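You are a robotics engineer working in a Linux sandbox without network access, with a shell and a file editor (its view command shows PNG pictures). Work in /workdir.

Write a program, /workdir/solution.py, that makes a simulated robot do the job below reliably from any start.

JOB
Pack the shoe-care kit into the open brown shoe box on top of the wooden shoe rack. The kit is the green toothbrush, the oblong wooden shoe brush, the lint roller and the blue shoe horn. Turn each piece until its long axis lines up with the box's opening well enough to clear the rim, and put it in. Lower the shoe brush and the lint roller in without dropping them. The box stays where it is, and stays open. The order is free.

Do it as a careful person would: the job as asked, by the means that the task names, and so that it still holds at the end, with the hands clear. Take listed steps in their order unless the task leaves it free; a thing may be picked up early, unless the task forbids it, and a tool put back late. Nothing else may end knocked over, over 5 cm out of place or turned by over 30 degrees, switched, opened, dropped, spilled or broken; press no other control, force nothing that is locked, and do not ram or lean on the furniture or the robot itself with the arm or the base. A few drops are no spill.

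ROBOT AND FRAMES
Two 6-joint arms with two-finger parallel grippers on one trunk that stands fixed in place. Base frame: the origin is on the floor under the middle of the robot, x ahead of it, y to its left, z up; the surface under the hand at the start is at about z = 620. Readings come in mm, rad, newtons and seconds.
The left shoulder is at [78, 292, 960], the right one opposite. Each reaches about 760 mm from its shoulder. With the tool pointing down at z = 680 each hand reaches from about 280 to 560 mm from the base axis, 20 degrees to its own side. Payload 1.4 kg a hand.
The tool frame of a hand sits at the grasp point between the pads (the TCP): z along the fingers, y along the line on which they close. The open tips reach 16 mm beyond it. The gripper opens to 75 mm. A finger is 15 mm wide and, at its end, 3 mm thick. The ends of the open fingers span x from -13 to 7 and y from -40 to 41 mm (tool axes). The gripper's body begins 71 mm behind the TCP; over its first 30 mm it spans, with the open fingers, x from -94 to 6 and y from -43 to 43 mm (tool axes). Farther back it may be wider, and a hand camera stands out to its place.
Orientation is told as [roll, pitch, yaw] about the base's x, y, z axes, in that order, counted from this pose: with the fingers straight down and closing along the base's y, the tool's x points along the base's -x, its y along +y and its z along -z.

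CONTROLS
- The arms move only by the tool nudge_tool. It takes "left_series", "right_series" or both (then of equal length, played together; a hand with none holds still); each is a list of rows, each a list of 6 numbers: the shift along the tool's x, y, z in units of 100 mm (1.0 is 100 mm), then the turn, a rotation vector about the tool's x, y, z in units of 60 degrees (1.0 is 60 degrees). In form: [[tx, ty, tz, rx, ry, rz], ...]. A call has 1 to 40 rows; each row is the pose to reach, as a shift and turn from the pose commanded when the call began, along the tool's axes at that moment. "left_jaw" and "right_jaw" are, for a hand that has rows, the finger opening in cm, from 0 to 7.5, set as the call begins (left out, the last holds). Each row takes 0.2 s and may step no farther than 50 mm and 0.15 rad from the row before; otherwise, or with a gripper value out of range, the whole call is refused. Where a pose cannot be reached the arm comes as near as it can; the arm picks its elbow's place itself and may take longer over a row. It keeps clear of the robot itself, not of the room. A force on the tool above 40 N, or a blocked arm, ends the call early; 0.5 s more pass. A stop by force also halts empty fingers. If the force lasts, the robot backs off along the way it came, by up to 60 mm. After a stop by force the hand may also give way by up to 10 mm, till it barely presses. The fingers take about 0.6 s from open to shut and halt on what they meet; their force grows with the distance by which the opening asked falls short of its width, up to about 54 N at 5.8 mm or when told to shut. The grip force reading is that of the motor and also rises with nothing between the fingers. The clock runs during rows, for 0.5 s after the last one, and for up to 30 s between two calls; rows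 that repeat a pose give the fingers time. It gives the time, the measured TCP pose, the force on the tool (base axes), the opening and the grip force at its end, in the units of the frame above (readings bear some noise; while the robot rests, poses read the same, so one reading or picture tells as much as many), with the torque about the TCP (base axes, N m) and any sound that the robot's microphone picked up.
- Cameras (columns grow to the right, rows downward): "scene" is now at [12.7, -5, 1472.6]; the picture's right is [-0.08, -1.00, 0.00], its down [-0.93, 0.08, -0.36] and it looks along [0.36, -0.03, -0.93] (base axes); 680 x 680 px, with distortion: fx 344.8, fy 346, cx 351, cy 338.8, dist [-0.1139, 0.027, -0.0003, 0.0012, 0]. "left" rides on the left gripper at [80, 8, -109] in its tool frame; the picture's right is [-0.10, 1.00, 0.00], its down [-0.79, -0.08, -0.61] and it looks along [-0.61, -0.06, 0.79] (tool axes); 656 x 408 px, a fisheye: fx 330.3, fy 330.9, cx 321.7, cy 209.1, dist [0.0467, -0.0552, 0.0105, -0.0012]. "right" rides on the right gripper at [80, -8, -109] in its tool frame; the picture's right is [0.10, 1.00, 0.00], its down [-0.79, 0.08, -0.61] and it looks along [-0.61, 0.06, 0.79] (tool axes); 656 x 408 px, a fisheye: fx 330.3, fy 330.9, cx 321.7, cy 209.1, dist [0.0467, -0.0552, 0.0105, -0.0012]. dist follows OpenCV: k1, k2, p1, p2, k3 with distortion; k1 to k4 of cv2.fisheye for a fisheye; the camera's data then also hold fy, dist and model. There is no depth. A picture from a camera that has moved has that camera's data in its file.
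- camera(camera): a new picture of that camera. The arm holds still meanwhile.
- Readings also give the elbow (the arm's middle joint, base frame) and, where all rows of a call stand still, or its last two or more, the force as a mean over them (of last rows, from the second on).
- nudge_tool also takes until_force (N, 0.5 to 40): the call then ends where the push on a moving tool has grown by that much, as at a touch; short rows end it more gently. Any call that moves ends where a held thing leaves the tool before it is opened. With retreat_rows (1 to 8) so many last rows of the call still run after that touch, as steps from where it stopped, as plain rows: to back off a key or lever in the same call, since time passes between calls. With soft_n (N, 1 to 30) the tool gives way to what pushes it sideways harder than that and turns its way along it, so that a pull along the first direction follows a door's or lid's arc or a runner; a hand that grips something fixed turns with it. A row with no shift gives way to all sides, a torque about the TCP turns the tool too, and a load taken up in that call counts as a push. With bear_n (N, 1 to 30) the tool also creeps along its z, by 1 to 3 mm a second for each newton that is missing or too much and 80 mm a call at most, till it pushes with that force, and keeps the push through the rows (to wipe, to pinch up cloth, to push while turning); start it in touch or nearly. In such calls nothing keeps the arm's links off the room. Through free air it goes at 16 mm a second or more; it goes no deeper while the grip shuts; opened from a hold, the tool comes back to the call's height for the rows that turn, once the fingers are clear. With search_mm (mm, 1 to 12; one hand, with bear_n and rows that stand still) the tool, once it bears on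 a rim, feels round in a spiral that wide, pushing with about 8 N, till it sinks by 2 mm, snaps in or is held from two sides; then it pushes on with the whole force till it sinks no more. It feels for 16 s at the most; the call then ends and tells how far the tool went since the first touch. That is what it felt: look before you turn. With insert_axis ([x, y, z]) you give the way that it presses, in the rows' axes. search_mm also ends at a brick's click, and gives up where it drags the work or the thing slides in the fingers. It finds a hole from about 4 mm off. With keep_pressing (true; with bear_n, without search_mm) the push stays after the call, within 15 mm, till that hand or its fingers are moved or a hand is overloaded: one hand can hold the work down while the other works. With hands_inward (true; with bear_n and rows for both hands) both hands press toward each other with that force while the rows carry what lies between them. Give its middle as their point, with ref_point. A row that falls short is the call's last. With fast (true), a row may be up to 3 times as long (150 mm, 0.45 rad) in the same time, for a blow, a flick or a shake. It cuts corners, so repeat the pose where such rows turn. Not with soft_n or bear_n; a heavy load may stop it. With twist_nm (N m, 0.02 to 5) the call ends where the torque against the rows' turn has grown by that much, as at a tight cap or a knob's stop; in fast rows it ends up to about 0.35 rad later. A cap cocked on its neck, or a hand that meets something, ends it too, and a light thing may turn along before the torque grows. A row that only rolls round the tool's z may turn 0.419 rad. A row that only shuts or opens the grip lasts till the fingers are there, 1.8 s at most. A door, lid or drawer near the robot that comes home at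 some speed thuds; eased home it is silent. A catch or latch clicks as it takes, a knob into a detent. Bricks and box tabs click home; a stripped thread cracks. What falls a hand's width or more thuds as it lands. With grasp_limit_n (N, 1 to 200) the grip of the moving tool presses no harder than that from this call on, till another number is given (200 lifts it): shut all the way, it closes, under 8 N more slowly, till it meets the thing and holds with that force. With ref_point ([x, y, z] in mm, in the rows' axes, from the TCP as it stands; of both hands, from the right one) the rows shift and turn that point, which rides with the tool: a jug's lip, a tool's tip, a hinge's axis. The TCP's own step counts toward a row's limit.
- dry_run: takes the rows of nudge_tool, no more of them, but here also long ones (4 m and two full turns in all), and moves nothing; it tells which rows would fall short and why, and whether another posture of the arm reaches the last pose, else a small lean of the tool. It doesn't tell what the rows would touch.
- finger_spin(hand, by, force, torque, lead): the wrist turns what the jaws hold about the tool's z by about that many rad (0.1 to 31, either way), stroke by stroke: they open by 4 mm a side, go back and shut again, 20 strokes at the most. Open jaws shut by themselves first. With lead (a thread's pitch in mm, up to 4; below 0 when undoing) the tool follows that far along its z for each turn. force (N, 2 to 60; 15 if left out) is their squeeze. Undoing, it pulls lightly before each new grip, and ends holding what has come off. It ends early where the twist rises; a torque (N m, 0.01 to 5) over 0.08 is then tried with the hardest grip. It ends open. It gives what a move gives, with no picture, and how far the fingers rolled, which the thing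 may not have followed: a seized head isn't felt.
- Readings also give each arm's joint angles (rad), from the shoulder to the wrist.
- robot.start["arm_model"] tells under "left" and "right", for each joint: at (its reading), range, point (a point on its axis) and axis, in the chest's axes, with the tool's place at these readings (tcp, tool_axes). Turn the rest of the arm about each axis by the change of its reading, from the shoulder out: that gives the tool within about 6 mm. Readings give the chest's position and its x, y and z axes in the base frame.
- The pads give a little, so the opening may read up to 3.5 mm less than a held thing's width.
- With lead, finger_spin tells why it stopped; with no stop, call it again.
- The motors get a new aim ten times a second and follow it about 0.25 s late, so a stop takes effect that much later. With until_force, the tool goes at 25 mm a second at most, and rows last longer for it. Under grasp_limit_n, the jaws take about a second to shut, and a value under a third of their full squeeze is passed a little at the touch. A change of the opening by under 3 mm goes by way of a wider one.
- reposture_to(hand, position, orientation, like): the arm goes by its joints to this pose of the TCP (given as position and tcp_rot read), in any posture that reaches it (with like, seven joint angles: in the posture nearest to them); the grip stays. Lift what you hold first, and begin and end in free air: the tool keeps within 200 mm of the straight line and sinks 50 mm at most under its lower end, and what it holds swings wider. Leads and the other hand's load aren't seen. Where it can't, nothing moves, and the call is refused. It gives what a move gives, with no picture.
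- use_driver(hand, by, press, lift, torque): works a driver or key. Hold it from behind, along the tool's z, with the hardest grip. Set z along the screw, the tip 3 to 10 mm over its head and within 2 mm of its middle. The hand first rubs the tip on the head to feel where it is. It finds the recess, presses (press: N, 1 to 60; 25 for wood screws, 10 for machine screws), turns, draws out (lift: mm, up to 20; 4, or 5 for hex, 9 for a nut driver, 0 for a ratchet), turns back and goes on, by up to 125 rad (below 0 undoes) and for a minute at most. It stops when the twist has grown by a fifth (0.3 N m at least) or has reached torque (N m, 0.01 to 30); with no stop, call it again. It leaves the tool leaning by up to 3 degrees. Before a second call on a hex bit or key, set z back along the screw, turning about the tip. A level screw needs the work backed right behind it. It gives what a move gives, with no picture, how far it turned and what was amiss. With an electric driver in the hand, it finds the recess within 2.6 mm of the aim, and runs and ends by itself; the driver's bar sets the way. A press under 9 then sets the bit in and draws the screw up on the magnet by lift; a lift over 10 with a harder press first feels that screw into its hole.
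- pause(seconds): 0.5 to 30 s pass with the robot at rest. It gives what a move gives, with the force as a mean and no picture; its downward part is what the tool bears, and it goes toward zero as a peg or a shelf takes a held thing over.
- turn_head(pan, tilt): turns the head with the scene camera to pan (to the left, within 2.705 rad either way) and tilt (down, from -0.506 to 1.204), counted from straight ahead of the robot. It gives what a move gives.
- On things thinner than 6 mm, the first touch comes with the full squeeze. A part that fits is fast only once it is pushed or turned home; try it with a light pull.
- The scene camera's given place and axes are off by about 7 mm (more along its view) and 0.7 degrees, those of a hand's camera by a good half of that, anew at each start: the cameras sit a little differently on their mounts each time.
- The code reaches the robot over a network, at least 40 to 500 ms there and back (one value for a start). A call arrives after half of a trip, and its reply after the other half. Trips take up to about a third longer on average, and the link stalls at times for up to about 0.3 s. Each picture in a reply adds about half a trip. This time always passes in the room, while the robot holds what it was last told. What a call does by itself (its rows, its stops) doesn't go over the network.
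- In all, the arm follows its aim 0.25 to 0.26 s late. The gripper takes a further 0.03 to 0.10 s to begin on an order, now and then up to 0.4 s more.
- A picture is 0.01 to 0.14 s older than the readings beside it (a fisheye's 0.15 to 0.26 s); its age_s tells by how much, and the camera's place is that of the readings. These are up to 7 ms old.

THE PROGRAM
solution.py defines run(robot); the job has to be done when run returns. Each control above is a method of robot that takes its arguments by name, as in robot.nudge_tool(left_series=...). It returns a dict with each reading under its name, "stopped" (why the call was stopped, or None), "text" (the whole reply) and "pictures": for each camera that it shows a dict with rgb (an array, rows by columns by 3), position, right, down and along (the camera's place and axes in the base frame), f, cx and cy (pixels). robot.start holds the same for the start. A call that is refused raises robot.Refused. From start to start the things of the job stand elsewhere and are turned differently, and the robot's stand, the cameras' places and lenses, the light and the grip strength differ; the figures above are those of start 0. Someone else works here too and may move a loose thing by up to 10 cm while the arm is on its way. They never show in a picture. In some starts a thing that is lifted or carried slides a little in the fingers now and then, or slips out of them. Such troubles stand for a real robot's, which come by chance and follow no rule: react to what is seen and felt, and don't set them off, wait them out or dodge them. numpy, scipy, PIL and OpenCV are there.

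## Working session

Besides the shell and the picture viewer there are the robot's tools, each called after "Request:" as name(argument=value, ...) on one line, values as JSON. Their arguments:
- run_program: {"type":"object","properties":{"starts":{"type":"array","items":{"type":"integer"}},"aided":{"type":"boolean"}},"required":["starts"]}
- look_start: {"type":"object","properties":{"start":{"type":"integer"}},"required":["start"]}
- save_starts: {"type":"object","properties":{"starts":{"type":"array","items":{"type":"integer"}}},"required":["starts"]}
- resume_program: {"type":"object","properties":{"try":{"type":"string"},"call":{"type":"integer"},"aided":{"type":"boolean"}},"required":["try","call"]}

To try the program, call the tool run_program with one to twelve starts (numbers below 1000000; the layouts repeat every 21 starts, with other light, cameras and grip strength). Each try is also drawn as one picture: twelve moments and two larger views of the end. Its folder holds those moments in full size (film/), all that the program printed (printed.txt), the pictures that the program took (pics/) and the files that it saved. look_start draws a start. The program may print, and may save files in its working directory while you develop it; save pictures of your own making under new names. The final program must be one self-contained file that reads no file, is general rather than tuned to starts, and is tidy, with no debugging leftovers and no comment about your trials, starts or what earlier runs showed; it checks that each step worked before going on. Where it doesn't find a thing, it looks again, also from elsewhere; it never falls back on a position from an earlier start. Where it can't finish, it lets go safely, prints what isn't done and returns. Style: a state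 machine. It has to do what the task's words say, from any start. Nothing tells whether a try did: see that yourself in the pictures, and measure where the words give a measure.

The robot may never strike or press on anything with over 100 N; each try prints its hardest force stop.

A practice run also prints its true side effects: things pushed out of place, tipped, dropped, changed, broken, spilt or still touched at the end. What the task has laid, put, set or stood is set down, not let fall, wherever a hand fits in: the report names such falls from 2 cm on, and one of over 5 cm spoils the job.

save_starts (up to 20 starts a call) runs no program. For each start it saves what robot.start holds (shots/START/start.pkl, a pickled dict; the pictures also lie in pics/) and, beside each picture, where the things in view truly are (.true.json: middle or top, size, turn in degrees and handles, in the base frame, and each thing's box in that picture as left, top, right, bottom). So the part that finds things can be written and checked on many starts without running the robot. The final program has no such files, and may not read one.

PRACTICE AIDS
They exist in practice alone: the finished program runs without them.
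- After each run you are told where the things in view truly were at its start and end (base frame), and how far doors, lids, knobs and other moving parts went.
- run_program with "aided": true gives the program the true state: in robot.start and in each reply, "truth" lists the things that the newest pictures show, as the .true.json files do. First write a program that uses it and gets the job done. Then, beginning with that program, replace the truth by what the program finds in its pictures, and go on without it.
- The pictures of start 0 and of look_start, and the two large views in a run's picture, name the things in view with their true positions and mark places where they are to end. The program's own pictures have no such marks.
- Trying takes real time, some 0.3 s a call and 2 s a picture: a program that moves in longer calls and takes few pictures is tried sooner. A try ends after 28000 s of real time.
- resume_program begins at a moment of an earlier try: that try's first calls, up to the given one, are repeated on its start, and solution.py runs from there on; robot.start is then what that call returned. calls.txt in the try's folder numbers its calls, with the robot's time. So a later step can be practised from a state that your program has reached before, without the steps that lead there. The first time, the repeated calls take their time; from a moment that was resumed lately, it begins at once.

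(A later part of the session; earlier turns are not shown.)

```bash
cd /workdir/dev; cat p1.py p2.py
```

```text
"""Pack the shoe-care kit into the open shoe box on the shoe rack.

Outline models of the rack, the box and the four pieces are fitted to the pictures. The same fits
calibrate each hand, whose true pose differs from its readings. Grips, places in the box and the
ways between them are planned against a model of the hand, and a state machine carries them out.

Lengths are in mm and angles in rad. A pose is a 4 x 4 matrix; a twist is a shift and a rotation
vector, both along the base axes.
"""
import copy
import enum
import itertools
from dataclasses import dataclass

import cv2
import numpy as np
from scipy.spatial.transform import Rotation

DEG = np.pi / 180
TOP = 620.0                                 # height of the rack's top
RACK_HALF = np.array([161.0, 375.0])
BOX_HALF = np.array([154.5, 94.5])
BOX_HEIGHT = 116.5
CARD = 2.5                                  # thickness of the box's walls and floor
FLOOR, RIM = TOP + CARD, TOP + BOX_HEIGHT
UP = np.array([0.0, 0.0, 1.0])
FINGERS_DOWN = np.diag([-1.0, 1.0, -1.0, 1.0])
LIKELY, CERTAIN = 0.48, 0.66                # degrees of support in a picture


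# ---------------------------------------------------------------------------------------- poses

def pose_of(position=(0, 0, 0), turn=(0, 0, 0)):
    """The pose, or stack of poses, with this position and rotation vector."""
    position, turn = np.broadcast_arrays(np.array(position, float), np.array(turn, float))
    pose = np.tile(np.eye(4), position.shape[:-1] + (1, 1))
    rotations = Rotation.from_rotvec(turn.reshape(-1, 3).copy()).as_matrix()
    pose[..., :3, :3] = rotations.reshape(position.shape + (3,))
    pose[..., :3, 3] = position
    return pose


def shifted(pose, shift):
    pose = pose.copy()
    pose[..., :3, 3] += shift
    return pose


def twisted(pose, twist, pivot=None):
    """The pose turned about the pivot (its own origin if there is none), then shifted."""
    pivot = pose[:3, 3] if pivot is None else pivot
    return pose_of(pivot + twist[:3], twist[3:]) @ shifted(pose, -pivot)


def twist_between(start, end):
    turn = Rotation.from_matrix(end[:3, :3] @ start[:3, :3].T).as_rotvec()
    return np.r_[end[:3, 3] - start[:3, 3], turn]


def carry(pose, points):
    """Points given in the frame of a pose, or of each of a stack of poses, in the outer frame."""
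    return points @ np.swapaxes(pose[..., :3, :3], -1, -2) + pose[..., None, :3, 3]


def local(pose, points):
    return (points - pose[:3, 3]) @ pose[:3, :3]


def heading(pose):
    return np.arctan2(pose[..., 1, 0], pose[..., 0, 0])


def unit(vectors):
    return vectors / (np.linalg.norm(vectors, axis=-1, keepdims=True) + 1e-12)


def ramp(values, zero_at, one_at):
    return np.clip((values - zero_at) / (one_at - zero_at), 0, 1)


def play(shift, turn, axes=np.eye(3)):
    """Twists that span a pose's uncertainty: these shifts along, and turns about, the given axes."""
    twists = np.kron(np.eye(2), axes) * np.r_[shift, turn]
    return twists[:, np.r_[shift, turn] > 0]


def flat_play(shift, turn):
    return play([shift, shift, 0], [0, 0, turn])


HEAD_SWAY = play([6, 6, 8], [0.5 * DEG] * 3)


# --------------------------------------------------------------------------------------- shapes

@dataclass(eq=False)
class Shape:
    """A thing as a list of convex parts, each a colour cue with its corner points."""
    name: str
    parts: list
    spacing: float = 4.0                    # between the samples on its outline

    def __post_init__(self):
        self.points = np.vstack([corners for _, corners in self.parts])

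    def placed(self, pose):
        return [carry(pose, corners) for _, corners in self.parts]

    def lying(self, pose, surface=TOP):
        """The pose raised or lowered until the thing rests on the surface."""
        lowest = carry(pose, self.points)[..., 2].min(axis=-1)
        return shifted(pose, np.multiply.outer(surface - lowest, UP))


def slab(half, *heights):
    return np.array([[x * half[0], y * half[1], z] for z in heights for x in (-1, 1) for y in (-1, 1)])


def tube(*stations):
    """Elliptic rings along x, each given as x, half width, bottom and top."""
    angles = np.arange(16) * np.pi / 8
    return np.array([[x, half * np.cos(a), (low + high + (high - low) * np.sin(a)) / 2]
                     for x, half, low, high in stations for a in angles])


def rod(*stations):
    """Round rings along x, each given as x and radius."""
    return tube(*[(x, radius, -radius, radius) for x, radius in stations])


def trough(*stations):
    """Hollow sections along x, each given as x, half width, bottom and the height of the edges."""
    return np.array([[x, half * s, low + (high - low) * s * s]
                     for x, half, low, high in stations for s in (-1, -0.6, 0, 0.6, 1)])


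def oblong(*levels):
    """Level outlines of the shoe brush, each given as its height and its inset from the full size."""
    angles = np.linspace(-np.pi / 2, np.pi / 2, 9)
    return np.array([[end * (55.5 + (27 - inset) * np.cos(a)), (25 - inset) * np.sin(a), z]
                     for z, inset in levels for end in (-1, 1) for a in angles])


def fingers(opening):
    """The two fingers in the tool frame, as the hand's camera sees them."""
    def section(side, z, back, front, thickness):
        return [[back, side * opening / 2, z], [front, side * opening / 2, z],
                [back, side * (opening / 2 + 0.6 * thickness), z],
                [front, side * (opening / 2 + thickness), z]]
    sections = [(16, -4, 6.4, 2.7), (-13, -25.5, 8, 6.8), (-49.5, -58, 7.7, 22.3), (-62, -70, 7.7, 22.3)]
    return Shape("fingers", [("steel", np.array(sum((section(side, *s) for s in part), [])))
                             for side in (-1, 1) for part in (sections[:2], sections[1:])], 2.0)


RACK = Shape("rack", [("wood", slab(RACK_HALF, 0))], 8.0)
BOX = Shape("shoe box", [("card", slab(BOX_HALF, BOX_HEIGHT)), ("brown", slab(BOX_HALF, 0, BOX_HEIGHT))], 7.0)
BRUSH = Shape("shoe brush", [
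    ("block", oblong((-1, 1), (2, 0), (13, 0), (18, 2.5), (21, 7))),
    ("black", oblong((-21, 2), (-1, 3)))])
ROLLER = Shape("lint roller", [
    ("white", rod((9, 25.5), (108, 25.5))),
    ("grey", rod((-109.5, 2), (-107.5, 7), (-103, 11), (-96, 13.3), (-70, 14.7), (-48, 14), (-20, 11))),
    ("grey", rod((-20, 11), (8, 14.3))),
    ("grey", rod((8, 25.5), (9, 25.5)))])
HORN = Shape("shoe horn", [
    ("blue", trough((-95, 13, -8, -3), (-90, 19.5, -8, 2), (-80, 23.5, -8, 7), (-60, 24.5, -8, 8),
                    (-30, 22.5, -8, 5), (0, 19, -8, 1), (40, 14.3, -8, -2))),
    ("blue", trough((40, 14.3, -8, -2), (78, 11.5, -8, -4), (90, 7.5, -8, -5), (95, 2, -8, -6)))])
TOOTHBRUSH = Shape("toothbrush", [
    ("green", tube((-70, 6.8, -8.5, 1), (-35, 7.4, -8.5, 2), (0, 5.5, -8, 0.5))),
    ("pale", tube((-95, 2.5, -6, -2), (-90, 5.5, -8, 0), (-70, 6.8, -8.5, 1))),
    ("pale", tube((0, 5.5, -8, 0.5), (52, 3.3, -7, -1))),
    ("pale", tube((52, 3.3, -7, -1), (68, 6, -8, 7), (90, 6, -8, 7), (95, 3, -7, -1)))], 3.0)


# --------------------------------------------------------------------------------------- vision

def camera_pose(picture):
    pose = pose_of(picture["position"])
    axes = np.array([picture["right"], picture["down"], picture["along"]], float).T
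    pose[:3, :3] = Rotation.from_matrix(axes).as_matrix()
    return pose


def sample(image, pixels):
    """The image's values at these pixels, zero outside it."""
    flat = pixels.reshape(-1, 2).astype(np.float32)
    grid = np.vstack([flat, np.zeros((1024 - len(flat) % 1024, 2), np.float32)]).reshape(-1, 1024, 2)
    values = cv2.remap(image, grid[..., 0], grid[..., 1], cv2.INTER_LINEAR)
    return values.reshape((-1,) + image.shape[2:])[:len(flat)].reshape(pixels.shape[:-1] + image.shape[2:])


class View:
    """A picture with the pose of its camera and with what is known to hide things in it."""

    def __init__(self, picture, pose):
        self.picture, self.pose = picture, pose
        self.box, self.sure = None, False
        logs = np.log(cv2.GaussianBlur(picture["rgb"].astype(np.float32), (0, 0), 0.8) + 4)
        red, green, blue = np.moveaxis(logs, 2, 0)
        self.tones = np.dstack([logs.mean(axis=2), red - blue, green - (red + blue) / 2])
        self.contrast = self.tones * np.float32([1, 1.3, 2])
        self.free = np.zeros(red.shape, np.float32)
        self.free[3:-3, 3:-3] = 1
        if picture["model"] == "fisheye":
            rows, columns = np.indices(red.shape)
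            self.free[np.hypot(columns - picture["cx"], rows - picture["cy"]) > 1.04 * picture["f"]] = 0
        self.cues = {}

    def pixels(self, points):
        x, y, z = np.moveaxis(local(self.pose, points), -1, 0)
        k, radius = self.picture["dist"], np.hypot(x, y) + 1e-9
        angle = np.minimum(np.arctan2(radius, z), 1.2)
        if self.picture["model"] == "fisheye":
            scale = angle * np.polyval([k[3], k[2], k[1], k[0], 1], angle ** 2) / radius
            x, y = x * scale, y * scale
        else:
            x, y = x * np.tan(angle) / radius, y * np.tan(angle) / radius
            square = x * x + y * y
            scale = np.polyval([k[4], k[1], k[0], 1], square)
            x, y = (x * scale + 2 * k[2] * x * y + k[3] * (square + 2 * x * x),
                    y * scale + 2 * k[3] * x * y + k[2] * (square + 2 * y * y))
        return np.stack([self.picture["cx"] + self.picture["f"] * x,
                         self.picture["cy"] + self.picture["fy"] * y], axis=-1)

    def shows(self, points):
        """Which points are in the picture and hidden neither by the hand nor by a wall of the box."""
        shown = sample(self.free, self.pixels(points)) > 0.9
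        if self.box is not None:
            start = local(self.box, points)
            ray = local(self.box, self.pose[:3, 3]) - start
            for axis, side in itertools.product((0, 1), (-1, 1)):
                share = (side * BOX_HALF[axis] - start[..., axis]) / (ray[..., axis] + 1e-9)
                hit = start + share[..., None] * ray
                shown &= ~((share * np.linalg.norm(ray, axis=-1) > 5) & (share < 1)
                           & (np.abs(hit[..., 1 - axis]) < BOX_HALF[1 - axis] + 3)
                           & (hit[..., 2] < BOX_HEIGHT + 3))
        return shown

    def without(self, things, margin=3):
        """A copy of the view in which these parts, each a set of corner points, are masked out."""
        hidden = np.zeros(self.free.shape, np.uint8)
        for corners in things:
            points = hull_samples(self.pose[:3, 3], corners, 3.0)[0]
            cv2.fillPoly(hidden, [self.pixels(points).round().astype(np.int32)], 1)
        view = copy.copy(self)
        view.free = self.free * (cv2.dilate(hidden, np.ones((2 * margin + 1,) * 2)) == 0)
        return view

    def wood_tone(self, rack):
        """The colour of the rack's top in this picture, or None if too little of it shows."""
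        grid = np.mgrid[-150:151:5, -365:366:5, 0:1].reshape(3, -1).T
        points = carry(rack, grid)
        if self.box is not None:
            points = points[(np.abs(local(self.box, points)[:, :2]) > BOX_HALF + 15).any(axis=1)]
        tones = sample(self.tones, self.pixels(points[self.shows(points)]))
        if len(tones) < 600:
            return None
        return np.median(tones[tones[:, 1] > np.percentile(tones[:, 1], 70) - 0.15], axis=0)

    def set_cues(self, wood):
        """Rate each pixel from 0 to 1 for each colour, judged against the tone of the rack's wood."""
        light, warm, green = np.moveaxis(self.tones - np.float32(wood), 2, 0)
        plain = ramp(warm, -0.16, -0.28) * ramp(warm, -0.75, -0.6) * ramp(green, 0.14, 0.07)
        brown = ramp(warm, -0.3, -0.17)
        self.cues = {
            "blue": ramp(warm, -0.55, -0.8),
            "green": ramp(green, 0.08, 0.18) * ramp(warm, 0.05, -0.1),
            "white": plain * ramp(light, -0.4, 0.1),
            "pale": ramp(warm, -0.1, -0.25) * ramp(warm, -0.75, -0.6) * ramp(light, -0.8, -0.4),
            "grey": plain * ramp(light, -1.2, -0.8) * ramp(light, 0.6, 0.4),
            "black": ramp(light, -0.4, -0.9),
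            "steel": ramp(light, 0.2, -0.2),
            "wood": brown * ramp(light, -1.1, -0.7),
            "block": brown * ramp(light, -1.3, -0.9) * (1 - 0.8 * ramp(light, -0.15, -0.03)),
            "card": brown * (0.6 + 0.4 * ramp(green, 0.0, 0.05)),
            "brown": brown,
        }


def hull_samples(eye, corners, spacing):
    """Evenly spread points round a convex part's silhouette, with its directions there."""
    spots = (corners[:, :2] - eye[:2]) / np.maximum(eye[2] - corners[:, 2:], 2)
    order = cv2.convexHull(spots.astype(np.float32), returnPoints=False).ravel()
    ring = corners[np.r_[order, order[0]]]
    sides = np.diff(ring, axis=0)
    way = np.r_[0, np.cumsum(np.linalg.norm(sides, axis=1))]
    marks = np.arange(spacing / 2, way[-1], spacing)
    side = np.searchsorted(way, marks) - 1
    directions = unit(sides[side])
    return ring[side] + directions * (marks - way[side])[:, None], directions, spots[order]


@dataclass
class Outline:
    """The visible samples of a thing's outline: place, pixel, outward normal and colour inside."""
    points: np.ndarray
    pixels: np.ndarray
    normals: np.ndarray
    cues: np.ndarray
    shown: float                            # share of the whole outline that is visible


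def outline(view, shape, pose):
    eye = view.pose[:3, 3]
    parts = [(cue, carry(pose, corners)) for cue, corners in shape.parts]
    parts.sort(key=lambda part: np.linalg.norm(part[1].mean(axis=0) - eye))
    hulls = [hull_samples(eye, corners, shape.spacing) for _, corners in parts]
    points, directions = (np.vstack([hull[i] for hull in hulls]) for i in (0, 1))
    owner = np.repeat(np.arange(len(parts)), [len(hull[0]) for hull in hulls])
    cues = np.array([cue for cue, _ in parts] + [""])

    def flat(at):
        return (at[:, :2] - eye[:2]) / np.maximum(eye[2] - at[:, 2:], 2)

    def nearest_part(spots):
        found = np.full(len(spots), len(parts))
        for number in reversed(range(len(parts))):
            ring = hulls[number][2]
            sides, rays = np.roll(ring, -1, axis=0) - ring, spots[:, None] - ring
            found[(sides[:, 0] * rays[..., 1] >= sides[:, 1] * rays[..., 0]).all(axis=1)] = number
        return found

    spots = flat(points)
    outward = unit(flat(points + 0.1 * directions) - spots) @ [[0, -1], [1, 0]]
    outward *= 0.7 / np.maximum(eye[2] - points[:, 2:], 2)
    edge = (nearest_part(spots - outward) == owner) & (cues[nearest_part(spots + outward)] != cues[owner])
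    keep = edge & view.shows(points)
    points, directions = points[keep], directions[keep]
    pixels = view.pixels(points)
    normals = unit(view.pixels(points + 0.1 * directions) - pixels) @ [[0, 1], [-1, 0]]
    return Outline(points, pixels, normals, cues[owner[keep]], keep.sum() / max(edge.sum(), 1))


def edge_profiles(view, line, reach):
    """How much each spot along each sample's normal looks like that outline, from 0 to 1."""
< truncated lines 337-452 >
...(xs, ys, [0.0], indexing="ij"), axis=-1)[:, :, 0])
    layers = []
    for cue in dict.fromkeys(cue for cue, _ in shape.parts):
        parts = [carry(lie, corners) for colour, corners in shape.parts if colour == cue]
        ground[..., 2] = np.vstack(parts)[:, 2].mean()
        pixels, shown = view.pixels(ground), view.shows(ground)
        colour = sample(view.cues[cue], pixels) * shown
        if not layers:
            edges = cv2.GaussianBlur(edge_field(sample(view.contrast, pixels)), (0, 0), 0.8)
            edges *= shown[..., None] / (np.linalg.norm(edges, axis=2, keepdims=True) + 0.06)
        layers.append((parts, colour))

    headings = np.arange(0, 360, 7.5) * DEG if headings is None else headings
    merits = []
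    for angle in headings:
        merit, turn = 0, pose_of(turn=angle * UP)
        for number, (parts, colour) in enumerate(layers):
            body = np.zeros((2 * margin + 1,) * 2, np.uint8)
            for corners in parts:
                cells = (carry(turn, corners)[:, 1::-1] / cell + margin) * 8
                cv2.fillConvexPoly(body, cv2.convexHull(cells.round().astype(np.int32)), 1, shift=3)
            halo = cv2.dilate(body, np.ones((9, 9))) - cv2.dilate(body, np.ones((3, 3)))
            plan = np.float32(body / body.sum() - 0.7 * halo / halo.sum())
            merit += cv2.filter2D(colour, -1, plan) * (0.5 if number else 1.0)
            if number == 0:
                border = edge_field(cv2.GaussianBlur(np.float32(body), (0, 0), 0.8))
                border /= np.linalg.norm(border, axis=2).sum()
                merit += 1.5 * sum(cv2.filter2D(edges[..., k], -1, border[..., k]) for k in (0, 1))
        merits.append(merit[margin:-margin, margin:-margin])
    merits = np.array(merits)

    poses = []
    for _ in range(count):
        k, i, j = np.unravel_index(merits.argmax(), merits.shape)
        poses.append(frame @ pose_of([xs[i + margin], ys[j + margin], -frame[2, 3]], headings[k] * UP) @ lie)
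        alike = np.cos(headings - headings[k]) > np.cos(20 * DEG)
        merits[alike, max(i - 5, 0):i + 6, max(j - 5, 0):j + 6] = -np.inf
    return poses


@dataclass
class Sighting:
    pose: np.ndarray = None
    score: float = 0.0
    shown: float = 0.0

    @property
    def rank(self):
        """The score, with a bonus for sightings that don't rely on parts being hidden."""
        return self.score + 0.25 * self.shown


def sighting(view, shape, guess, twists, expected=False):
    """The thing as it shows near a guess. Where it is expected, the fit is wide and judged leniently."""
    (pose,), _, _ = fit(view, [(shape, guess, twists)], wide=expected)
    score, shown = support(view, shape, pose, strict=not expected)
    return Sighting(pose, score * (0.4 + 0.6 * ramp(shown, 0.05, 0.3)), shown)


def best_of(sightings):
    return max(sightings, key=lambda seen: seen.rank, default=Sighting())


def masked_view(picture, mount, opening):
    """A hand camera's picture, placed as if the tool stood at the origin, with the hand masked out."""
    rail = slab([60, 70], -60, -100) - [53, 0, 0]
    hand = fingers(opening).placed(FINGERS_DOWN) + [carry(FINGERS_DOWN, rail)]
    return View(picture, FINGERS_DOWN @ mount).without(hand, 5)


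def fitted_mount(picture, mount, opening):
    """The camera's true place on the hand, from where the fingers show, and the support for it."""
    view = View(picture, FINGERS_DOWN @ mount)
    view.free[int(picture["cy"] + 0.25 * picture["f"]):] = 0
    shape = fingers(opening)
    middles = view.pixels(carry(FINGERS_DOWN, np.array([[0, s * (opening / 2 + 4), -40] for s in (-1, 1)])))
    view.set_cues(sample(view.tones, middles).mean(axis=0) + [0.5, 0, 0])
    fit(view, [(shape, FINGERS_DOWN, np.zeros((6, 0)))], play([5, 3.5, 6], [0, 0, 0]), wide=True)
    return FINGERS_DOWN @ view.pose, support(view, shape, FINGERS_DOWN)[0]


# ------------------------------------------------------------------------------------------ arms

FRICTION = np.array([0.17, 0.65, 0.4, 0.32, 0.32, 0.28]) * DEG     # a joint trails its command so far
TOUCH = 7.0                                 # a hand that is held back so far touches something


def stance_of(pose):
    """A tool pose as position, lean from the vertical (a level rotation vector) and spin."""
    axis = np.cross(-UP, pose[:3, 2])
    lean = unit(axis) * np.arctan2(np.linalg.norm(axis), -pose[2, 2])
    return np.r_[pose[:3, 3], lean[:2], heading(pose_of(turn=-lean) @ pose @ FINGERS_DOWN)]


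def tool_pose(stances):
    stances = np.array(stances, float)
    lean, spin = stances[..., 3:] * [1, 1, 0], stances[..., 3:] * UP
    return pose_of(stances[..., :3], lean) @ pose_of(turn=spin) @ FINGERS_DOWN


def way_through(poses, step):
    """Tool poses from the first of these through the others, a row's step apart."""
    marks = np.array([stance_of(pose) for pose in poses])
    sides = np.diff(marks, axis=0)
    turns = np.linalg.norm(sides[:, 3:5], axis=1) + np.abs(sides[:, 5])
    way = np.r_[0, np.cumsum(np.maximum(np.linalg.norm(sides[:, :3], axis=1) / step, turns / 0.12) + 1e-6)]
    rows = np.linspace(0, way[-1], int(way[-1]) + 2)[1:]
    return tool_pose(np.stack([np.interp(rows, way, column) for column in marks.T], axis=1))


def drawn_back(pose, distance):
    """The tool pose moved back along its fingers."""
    return shifted(pose, -distance * pose[..., :3, 2])


def raised(pose, height):
    """The pose lifted to this height, unless it is higher already."""
    return shifted(pose, np.multiply.outer(np.maximum(height - pose[..., 2, 3], 0), UP))


class Linkage:
    """An arm's inverse kinematics in closed form: a turret, three parallel joints and a wrist."""

    def __init__(self, model, chest):
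        joints = [0, 1, 3, 4, 5, 6]
        turret, shoulder, elbow, knuckle, fifth, sixth = np.array(model["point"])[joints] + chest
        axis = unit(np.array(model["axis"][5]))
        wrist = fifth + axis * ((sixth - fifth) @ axis)
        self.limits = np.array(model["range"])[joints]
        self.turret = np.r_[turret[:2], shoulder[2]]
        self.lengths = np.linalg.norm(np.diff([self.turret, shoulder, elbow, knuckle, wrist], axis=0), axis=1)
        self.kink = model["at"][3] - np.arccos(unit(elbow - shoulder) @ unit(knuckle - elbow))
        self.wrist = np.array(model["tool_axes"]) @ (wrist - chest - model["tcp"])

    def solve(self, poses):
        """For each tool pose: the reach left to spare, a point on each joint's axis, and the axes."""
        offset, upper, fore, link = self.lengths
        tool_x, tool_z = poses[..., :3, 0], poses[..., :3, 2]
        wrist = carry(poses, self.wrist[None])[..., 0, :]
        out = unit((wrist - self.turret) * [1, 1, 0])
        across = np.cross(UP, out)

        def dot(a, b):
            return (a * b).sum(axis=-1)

        def pointing(angle):
            return np.sin(angle)[..., None] * out + np.cos(angle)[..., None] * UP

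        slope = np.arctan2(dot(tool_z, out), tool_z[..., 2]) % (2 * np.pi)
        shoulder, knuckle = self.turret + offset * out, wrist - link * pointing(slope)
        span = knuckle - shoulder
        bend = np.arccos(np.clip((dot(span, span) - upper ** 2 - fore ** 2) / (2 * upper * fore), -1, 1))
        dip = (np.arctan2(dot(span, out), span[..., 2])
               - np.arctan2(fore * np.sin(bend), upper + fore * np.cos(bend)))
        fifth = pointing(slope - np.pi / 2)
        angles = np.stack([-np.arctan2(out[..., 1], out[..., 0]), dip, bend + self.kink,
                           slope - dip - bend - self.kink, np.arccos(-dot(tool_z, across)),
                           np.arctan2(dot(np.cross(fifth, tool_x), tool_z), -dot(fifth, tool_x))], axis=-1)
        room = np.minimum(angles - self.limits[:, 0], self.limits[:, 1] - angles).min(axis=-1)
        spare = np.minimum(upper + fore - np.linalg.norm(span, axis=-1), 200 * (room - 0.06))
        points = [self.turret + 0 * out, shoulder, shoulder + upper * pointing(dip), knuckle, wrist, wrist]
        axes = [0 * out - UP, across, across, across, fifth, -tool_z]
        return spare, np.stack(points, axis=-2), np.stack(axes, axis=-2)


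class Arm:
    """One arm with its camera. Goals are true poses, which differ from the readings.

    That difference is estimated as an offset of each joint plus a twist, and kept up to date from
    the camera's pictures by a Kalman filter.
    """

    def __init__(self, robot, name):
        self.robot, self.name = robot, name
        self.side = 1 if name == "left" else -1
        self.linkage = Linkage(robot.start["arm_model"][name], np.array(robot.start["chest position"]))
        self.take(robot.start)
        self.command = self.looked_from = self.reading
        self.trail = np.zeros(6)            # of each joint behind its command, by friction
        self.sag = np.zeros(6)              # the rest of the twist from the reading to the command
        self.mount = np.linalg.inv(self.reading) @ camera_pose(robot.start["pictures"][name])
        self.errors = np.zeros(12)
        self.doubt = np.diag(np.r_[np.array([0.7, 0.7, 0.9, 2, 2, 2]) * DEG, 7, 7, 3, [0.5 * DEG] * 3] ** 2)
        self.wood = None                    # the rack's tone to this camera, known once calibrated
        self.mounted = self.parked = False

    def take(self, reply):
        turn = Rotation.from_euler("xyz", reply[self.name + "_tcp_rot"]).as_rotvec()
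        self.reading = pose_of(reply[self.name + "_position"], turn) @ FINGERS_DOWN
        self.opening = reply[self.name + "_width"]

    def joint_rates(self, pose):
        _, points, axes = self.linkage.solve(pose)
        return np.hstack([np.cross(axes, pose[:3, 3] - points), axes]).T

    def error_rates(self, pose):
        return np.hstack([self.joint_rates(pose), np.eye(6)])

    @property
    def pose(self):
        return twisted(self.reading, self.error_rates(self.reading) @ self.errors)

    def solve(self, poses):
        """The linkage's solution for true tool poses."""
        spare, points, axes = self.linkage.solve(shifted(poses, -self.errors[6:9]))
        return spare, points + self.errors[6:9], axes

    def reading_for(self, goal):
        reading = goal
        for _ in range(2):
            reading = twisted(goal, -self.error_rates(reading) @ self.errors)
        return reading

    def sway(self):
        """The twists that span the doubt about the true pose, which grows as the arm moves."""
        moved = np.linalg.norm(twist_between(self.looked_from, self.reading) / ([150] * 3 + [0.7] * 3))
        self.doubt[6:, 6:] += np.diag(np.r_[[1.8] * 3, [0.45 * DEG] * 3] ** 2) * min(0.15 + moved, 1.5)
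        self.looked_from = self.reading
        rates = self.error_rates(self.reading)
        return np.linalg.cholesky(rates @ self.doubt @ rates.T)

    def learn(self, sway, found, covariance):
        """Take in what a fit found for the camera, in units of the sway."""
        gain = self.doubt @ self.error_rates(self.reading).T @ np.linalg.inv(sway).T
        self.errors += gain @ found
        self.doubt -= gain @ (np.eye(6) - covariance) @ gain.T

    def follow(self, way):
        """Command these poses row by row. Returns whether that went through without a stop."""
        self.parked = False
        for first in range(0, len(way), 30):
            poses = way[first:first + 30]
            rows = np.linalg.inv(self.command) @ poses
            turns = Rotation.from_matrix(rows[:, :3, :3]).as_rotvec()
            series = np.hstack([rows[:, :3, 3] / 100, turns / (60 * DEG)]).tolist()
            try:
                reply = self.robot.nudge_tool(**{self.name + "_series": series + series[-1:]})
            except self.robot.Refused:
                return False
            self.take(reply)
            if reply["stopped"]:
                self.command, self.trail, self.sag = self.reading, np.zeros(6), np.zeros(6)
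                return False
            self.command = poses[-1]
        return True

    def steer(self, goals, step):
        """Follow a way through these true poses, leading each joint by as much as it will trail."""
        last, commands = self.reading, [self.command]
        for goal in way_through([self.pose, *goals], 8.0):
            reading = self.reading_for(goal)
            rates = self.joint_rates(reading)
            turns = np.linalg.pinv(rates) @ twist_between(last, reading)
            self.trail = np.clip(self.trail + 3 * turns, -FRICTION, FRICTION)
            commands.append(twisted(reading, rates @ self.trail + self.sag))
            last = reading
        return self.follow(way_through(commands, step))

    def miss(self, goal):
        return np.linalg.norm(self.pose[:3, 3] - goal[:3, 3])

    def move(self, *goals, step=30.0, within=12.0):
        """Go through the goals in free air, and tell whether the last one was reached."""
        for _ in range(3):
            if not self.steer(goals, step) or self.miss(goals[-1]) > 30:
                return False
            self.sag = twist_between(self.reading, self.command) - self.joint_rates(self.reading) @ self.trail
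            if self.miss(goals[-1]) < within:
                return True
            goals = goals[-1:]
        return self.miss(goals[-1]) < within + 5

    def feel_to(self, goal, stage=20.0):
        """Go straight to the goal in short stages, and tell whether nothing held the hand back."""
        ahead = unit(goal[:3, 3] - self.pose[:3, 3])
        for mark in way_through([self.pose, goal], stage):
            before = self.pose[:3, 3]
            if not self.steer([mark], 12.0):
                return False
            behind, progress = (mark[:3, 3] - self.pose[:3, 3]) @ ahead, (self.pose[:3, 3] - before) @ ahead
            if behind > 2 * TOUCH or (behind > TOUCH and progress < 0.5 * stage):
                return False
        return True

    def touch_down(self, goal):
        """Sink towards the goal and beyond till the hand touches. Returns its height over the goal."""
        self.feel_to(shifted(goal, -20 * UP), 5.0)
        return self.pose[2, 3] - goal[2, 3]

    def ease_off(self):
        """Stop pressing on what the hand touches."""
        self.trail = np.zeros(6)
        self.follow(way_through([self.command, twisted(self.reading, self.sag)], 10.0))

    def set_jaw(self, opening):
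        jaw = {self.name + "_jaw": float(np.clip(opening / 10, 0, 7.5))}
        self.take(self.robot.nudge_tool(**{self.name + "_series": [[0.0] * 6] * 2}, **jaw))

    def picture(self):
        return self.robot.camera(camera=self.name)["pictures"][self.name]

    def fit_mount(self):
        """Find the camera's true place on the hand from the open fingers, unless that is done."""
        if not self.mounted:
            mount, score = fitted_mount(self.picture(), self.mount, self.opening)
            self.mounted = score > 0.7
            if self.mounted:
                self.mount = mount
```

Request:
run_program(starts=[18,19,20,10,13,2,22,25,28,31], aided=true)

```text
start 18: the program ran to its end; ended at 318 s after 201 calls; force stops 0; side effects: none; picture: runs/012_start18/film.png
truly, at the start (base frame, mm): shoe brush middle [410.0, 258.0, 641.0], turned -90.0 degrees; shoe box middle [430.0, 19.0, 678.0], turned -90.0 degrees; lint roller middle [463.0, 305.0, 646.0], turned -90.0 degrees; shoe horn middle [495.0, -253.0, 628.0], turned 0.0 degrees; toothbrush middle [384.0, -246.0, 628.0], turned -81.0 degrees
truly, at the end (base frame, mm): shoe brush middle [465.0, -23.0, 654.0], turned -84.0 degrees; shoe box middle [436.0, 17.0, 678.0], turned -90.0 degrees; lint roller middle [405.0, 35.0, 655.0], turned 97.0 degrees; shoe horn middle [402.0, -10.0, 635.0], turned 161.0 degrees; toothbrush middle [482.0, -16.0, 632.0], turned 100.0 degrees; bunch of keys middle [342.0, 740.0, 803.0], turned -60.0 degrees
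The kit is packed.
surv choo | horn OK |brush OK |oller OK |brush OK insp calls 201 t 317.5 real 316

start 19: the program ran to its end; ended at 268 s after 199 calls; force stops 0; side effects: none; picture: runs/012_start19/film.png
truly, at the start (base frame, mm): shoe brush middle [332.0, 296.0, 641.0], turned 123.0 degrees; shoe box middle [404.0, 42.0, 678.0], turned -171.0 degrees; lint roller middle [463.0, 305.0, 646.0], turned -90.0 degrees; shoe horn middle [330.0, -279.0, 628.0], turned -161.0 degrees; toothbrush middle [451.0, -280.0, 628.0], turned -88.0 degrees
truly, at the end (base frame, mm): shoe brush middle [452.0, 89.0, 652.0], turned -174.0 degrees; shoe box middle [405.0, 39.0, 678.0], turned -171.0 degrees; lint roller middle [396.0, 24.0, 650.0], turned -174.0 degrees; shoe horn middle [417.0, 77.0, 632.0], turned -83.0 degrees; toothbrush middle [428.0, -2.0, 632.0], turned 12.0 degrees; bunch of keys middle [342.0, 740.0, 803.0], turned -60.0 degrees
The kit is packed.
surv choo | horn OK |brush OK |oller OK |brush OK insp calls 199 t 267.9 real 285

start 20: the program ran to its end; ended at 336 s after 204 calls; force stops 0; side effects: none; picture: runs/012_start20/film.png
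truly, at the start (base frame, mm): shoe brush middle [376.0, 314.0, 641.0], turned 123.0 degrees; shoe box middle [430.0, 20.0, 678.0], turned -90.0 degrees; lint roller middle [504.0, 318.0, 646.0], turned 91.0 degrees; shoe horn middle [395.0, -233.0, 628.0], turned -180.0 degrees; toothbrush middle [491.0, -279.0, 628.0], turned -60.0 degrees
truly, at the end (base frame, mm): shoe brush middle [402.0, 22.0, 655.0], turned 99.0 degrees; shoe box middle [428.0, 20.0, 678.0], turned -90.0 degrees; lint roller middle [461.0, 34.0, 650.0], turned 91.0 degrees; shoe horn middle [409.0, 31.0, 632.0], turned -157.0 degrees; toothbrush middle [488.0, 53.0, 632.0], turned 86.0 degrees; bunch of keys middle [342.0, 740.0, 803.0], turned -60.0 degrees
The kit is packed.
surv choo | horn OK |brush OK |oller OK |brush OK insp calls 204 t 334.8 real 314

start 10: the program ran to its end; ended at 318 s after 254 calls; force stops 0; side effects: none; picture: runs/012_start10/film.png
truly, at the start (base frame, mm): shoe brush middle [407.0, 234.0, 641.0], turned 54.0 degrees; shoe box middle [480.0, -30.0, 678.0], turned -90.0 degrees; lint roller middle [513.0, 255.0, 646.0], turned -90.0 degrees; shoe horn middle [531.0, -326.0, 628.0], turned 172.0 degrees; toothbrush middle [470.0, -330.0, 628.0], turned -90.0 degrees; bunch of keys middle [392.0, 690.0, 803.0], turned -60.0 degrees; right low cupboard door middle [231.0, 712.0, 640.0], turned to 0.0 degrees (shut 0.0, open 108.0)
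truly, at the end (base frame, mm): shoe brush middle [493.0, -41.0, 648.0], turned 104.0 degrees; shoe box middle [480.0, -29.0, 678.0], turned -90.0 degrees; lint roller middle [539.0, -7.0, 650.0], turned 101.0 degrees; shoe horn middle [465.0, -68.0, 635.0], turned -161.0 degrees; toothbrush middle [554.0, -59.0, 632.0], turned -98.0 degrees; bunch of keys middle [392.0, 690.0, 803.0], turned -60.0 degrees
truly, parts that move: right low cupboard door turns from 0 (shut) to 108 (open) degrees: 0 at the start, 0 to 0 on the way, 0 at the end
The kit is packed.
surv choo | horn OK |brush OK |oller OK sear choo |brush desc grip lift carr lowe carr lowe carr lowe carr lowe rele conf choo insp calls 254 t 317.7 real 355

start 13: the program ran to its end; ended at 320 s after 205 calls; force stops 0; side effects: none; picture: runs/012_start13/film.png
truly, at the start (base frame, mm): shoe brush middle [366.0, 377.0, 641.0], turned 76.0 degrees; shoe box middle [426.0, 55.0, 678.0], turned 3.0 degrees; lint roller middle [496.0, 339.0, 646.0], turned -99.0 degrees; shoe horn middle [335.0, -205.0, 628.0], turned 25.0 degrees; toothbrush middle [498.0, -150.0, 628.0], turned 42.0 degrees
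truly, at the end (base frame, mm): shoe brush middle [469.0, 74.0, 651.0], turned 4.0 degrees; shoe box middle [426.0, 55.0, 678.0], turned 3.0 degrees; lint roller middle [470.0, 18.0, 655.0], turned -4.0 degrees; shoe horn middle [398.0, 45.0, 634.0], turned 66.0 degrees; toothbrush middle [468.0, 106.0, 632.0], turned 12.0 degrees
The kit is packed.
surv choo | horn OK |brush OK |oller OK |brush OK insp calls 205 t 319.5 real 321

start 2: the program ran to its end; ended at 336 s after 205 calls; force stops 0; side effects: none; picture: runs/012_start2/film.png
truly, at the start (base frame, mm): shoe brush middle [341.0, 338.0, 641.0], turned -7.0 degrees; shoe box middle [430.0, 20.0, 678.0], turned -90.0 degrees; lint roller middle [463.0, 305.0, 646.0], turned -90.0 degrees; shoe horn middle [310.0, -281.0, 628.0], turned 18.0 degrees; toothbrush middle [517.0, -310.0, 628.0], turned 37.0 degrees
truly, at the end (base frame, mm): shoe brush middle [397.0, -4.0, 651.0], turned -77.0 degrees; shoe box middle [429.0, 20.0, 678.0], turned -90.0 degrees; lint roller middle [453.0, 42.0, 657.0], turned 97.0 degrees; shoe horn middle [464.0, -15.0, 632.0], turned -168.0 degrees; toothbrush middle [395.0, 65.0, 632.0], turned 110.0 degrees; bunch of keys middle [342.0, 740.0, 803.0], turned -60.0 degrees
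The kit is packed.
surv choo | horn desc grip lift carr lowe carr lowe rele conf choo |brush OK |oller OK |brush OK insp calls 205 t 335.2 real 323

start 22: the program ran to its end; ended at 299 s after 224 calls; force stops 0; side effects: none; picture: runs/012_start22/film.png
truly, at the start (base frame, mm): shoe brush middle [336.0, 303.0, 641.0], turned -99.0 degrees; shoe box middle [396.0, 19.0, 678.0], turned -169.0 degrees; lint roller middle [495.0, 317.0, 646.0], turned -99.0 degrees; shoe horn middle [404.0, -264.0, 628.0], turned -180.0 degrees; toothbrush middle [310.0, -254.0, 628.0], turned 54.0 degrees
truly, at the end (base frame, mm): shoe brush middle [371.0, -2.0, 653.0], turned 10.0 degrees; shoe box middle [396.0, 19.0, 678.0], turned -169.0 degrees; lint roller middle [418.0, 77.0, 650.0], turned 18.0 degrees; shoe horn middle [366.0, 32.0, 633.0], turned 83.0 degrees; toothbrush middle [421.0, -18.0, 632.0], turned 12.0 degrees; bunch of keys middle [342.0, 740.0, 803.0], turned -60.0 degrees
The kit is packed.
surv choo | horn OK |brush OK |oller OK |brush desc back choo |brush OK insp calls 224 t 298.3 real 303

start 25: the program ran to its end; ended at 275 s after 211 calls; force stops 0; side effects: none; picture: runs/012_start25/film.png
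truly, at the start (base frame, mm): shoe brush middle [336.0, 311.0, 641.0], turned -61.0 degrees; shoe box middle [415.0, 28.0, 678.0], turned 166.0 degrees; lint roller middle [516.0, 322.0, 646.0], turned -129.0 degrees; shoe horn middle [339.0, -212.0, 628.0], turned -6.0 degrees; toothbrush middle [483.0, -222.0, 628.0], turned 14.0 degrees
truly, at the end (base frame, mm): shoe brush middle [383.0, -26.0, 651.0], turned -14.0 degrees; shoe box middle [419.0, 30.0, 678.0], turned 166.0 degrees; lint roller middle [443.0, 66.0, 650.0], turned 153.0 degrees; shoe horn middle [421.0, -13.0, 633.0], turned -120.0 degrees; toothbrush middle [386.0, 69.0, 632.0], turned 148.0 degrees; bunch of keys middle [342.0, 740.0, 803.0], turned -60.0 degrees
The kit is packed.
surv choo | horn desc grip lift carr lowe carr lowe rele conf choo |brush OK |oller OK |brush OK insp calls 211 t 274.6 real 292

start 28: the program ran to its end; ended at 255 s after 201 calls; force stops 0; side effects: none; picture: runs/012_start28/film.png
truly, at the start (base frame, mm): shoe brush middle [378.0, 318.0, 641.0], turned 119.0 degrees; shoe box middle [419.0, 48.0, 678.0], turned 169.0 degrees; lint roller middle [532.0, 311.0, 646.0], turned 116.0 degrees; shoe horn middle [395.0, -233.0, 628.0], turned 180.0 degrees; toothbrush middle [311.0, -222.0, 628.0], turned 71.0 degrees
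truly, at the end (base frame, mm): shoe brush middle [366.0, 4.0, 648.0], turned 159.0 degrees; shoe box middle [423.0, 51.0, 678.0], turned 169.0 degrees; lint roller middle [438.0, 54.0, 650.0], turned 152.0 degrees; shoe horn middle [420.0, 10.0, 635.0], turned -114.0 degrees; toothbrush middle [398.0, 105.0, 632.0], turned 158.0 degrees; bunch of keys middle [342.0, 740.0, 803.0], turned -60.0 degrees
truly, parts that move: right low cupboard door turns from 0 (shut) to 108 (open) degrees: 0 at the start, 0 to 0 on the way, 0 at the end
The kit is packed.
surv choo | horn OK |brush OK |oller OK |brush OK insp calls 201 t 255.2 real 284

start 31: the program ran to its end; ended at 268 s after 207 calls; force stops 0; side effects: none; picture: runs/012_start31/film.png
truly, at the start (base frame, mm): shoe brush middle [407.0, 234.0, 641.0], turned 54.0 degrees; shoe box middle [480.0, -30.0, 678.0], turned -90.0 degrees; lint roller middle [513.0, 255.0, 646.0], turned -90.0 degrees; shoe horn middle [531.0, -326.0, 628.0], turned 172.0 degrees; toothbrush middle [470.0, -330.0, 628.0], turned -90.0 degrees
truly, at the end (base frame, mm): shoe brush middle [470.0, 15.0, 648.0], turned -83.0 degrees; shoe box middle [483.0, -28.0, 678.0], turned -90.0 degrees; lint roller middle [516.0, -55.0, 650.0], turned -89.0 degrees; shoe horn middle [464.0, -72.0, 635.0], turned -158.0 degrees; toothbrush middle [540.0, -67.0, 632.0], turned -71.0 degrees; bunch of keys middle [392.0, 690.0, 803.0], turned -60.0 degrees; right low cupboard door middle [231.0, 712.0, 640.0], turned to 0.0 degrees (shut 0.0, open 108.0)
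truly, parts that move: right low cupboard door turns from 0 (shut) to 108 (open) degrees: 0 at the start, 0 to 0 on the way, 0 at the end
The kit is packed.
surv choo | horn OK |brush OK |oller OK |brush OK insp calls 207 t 268.3 real 287
```

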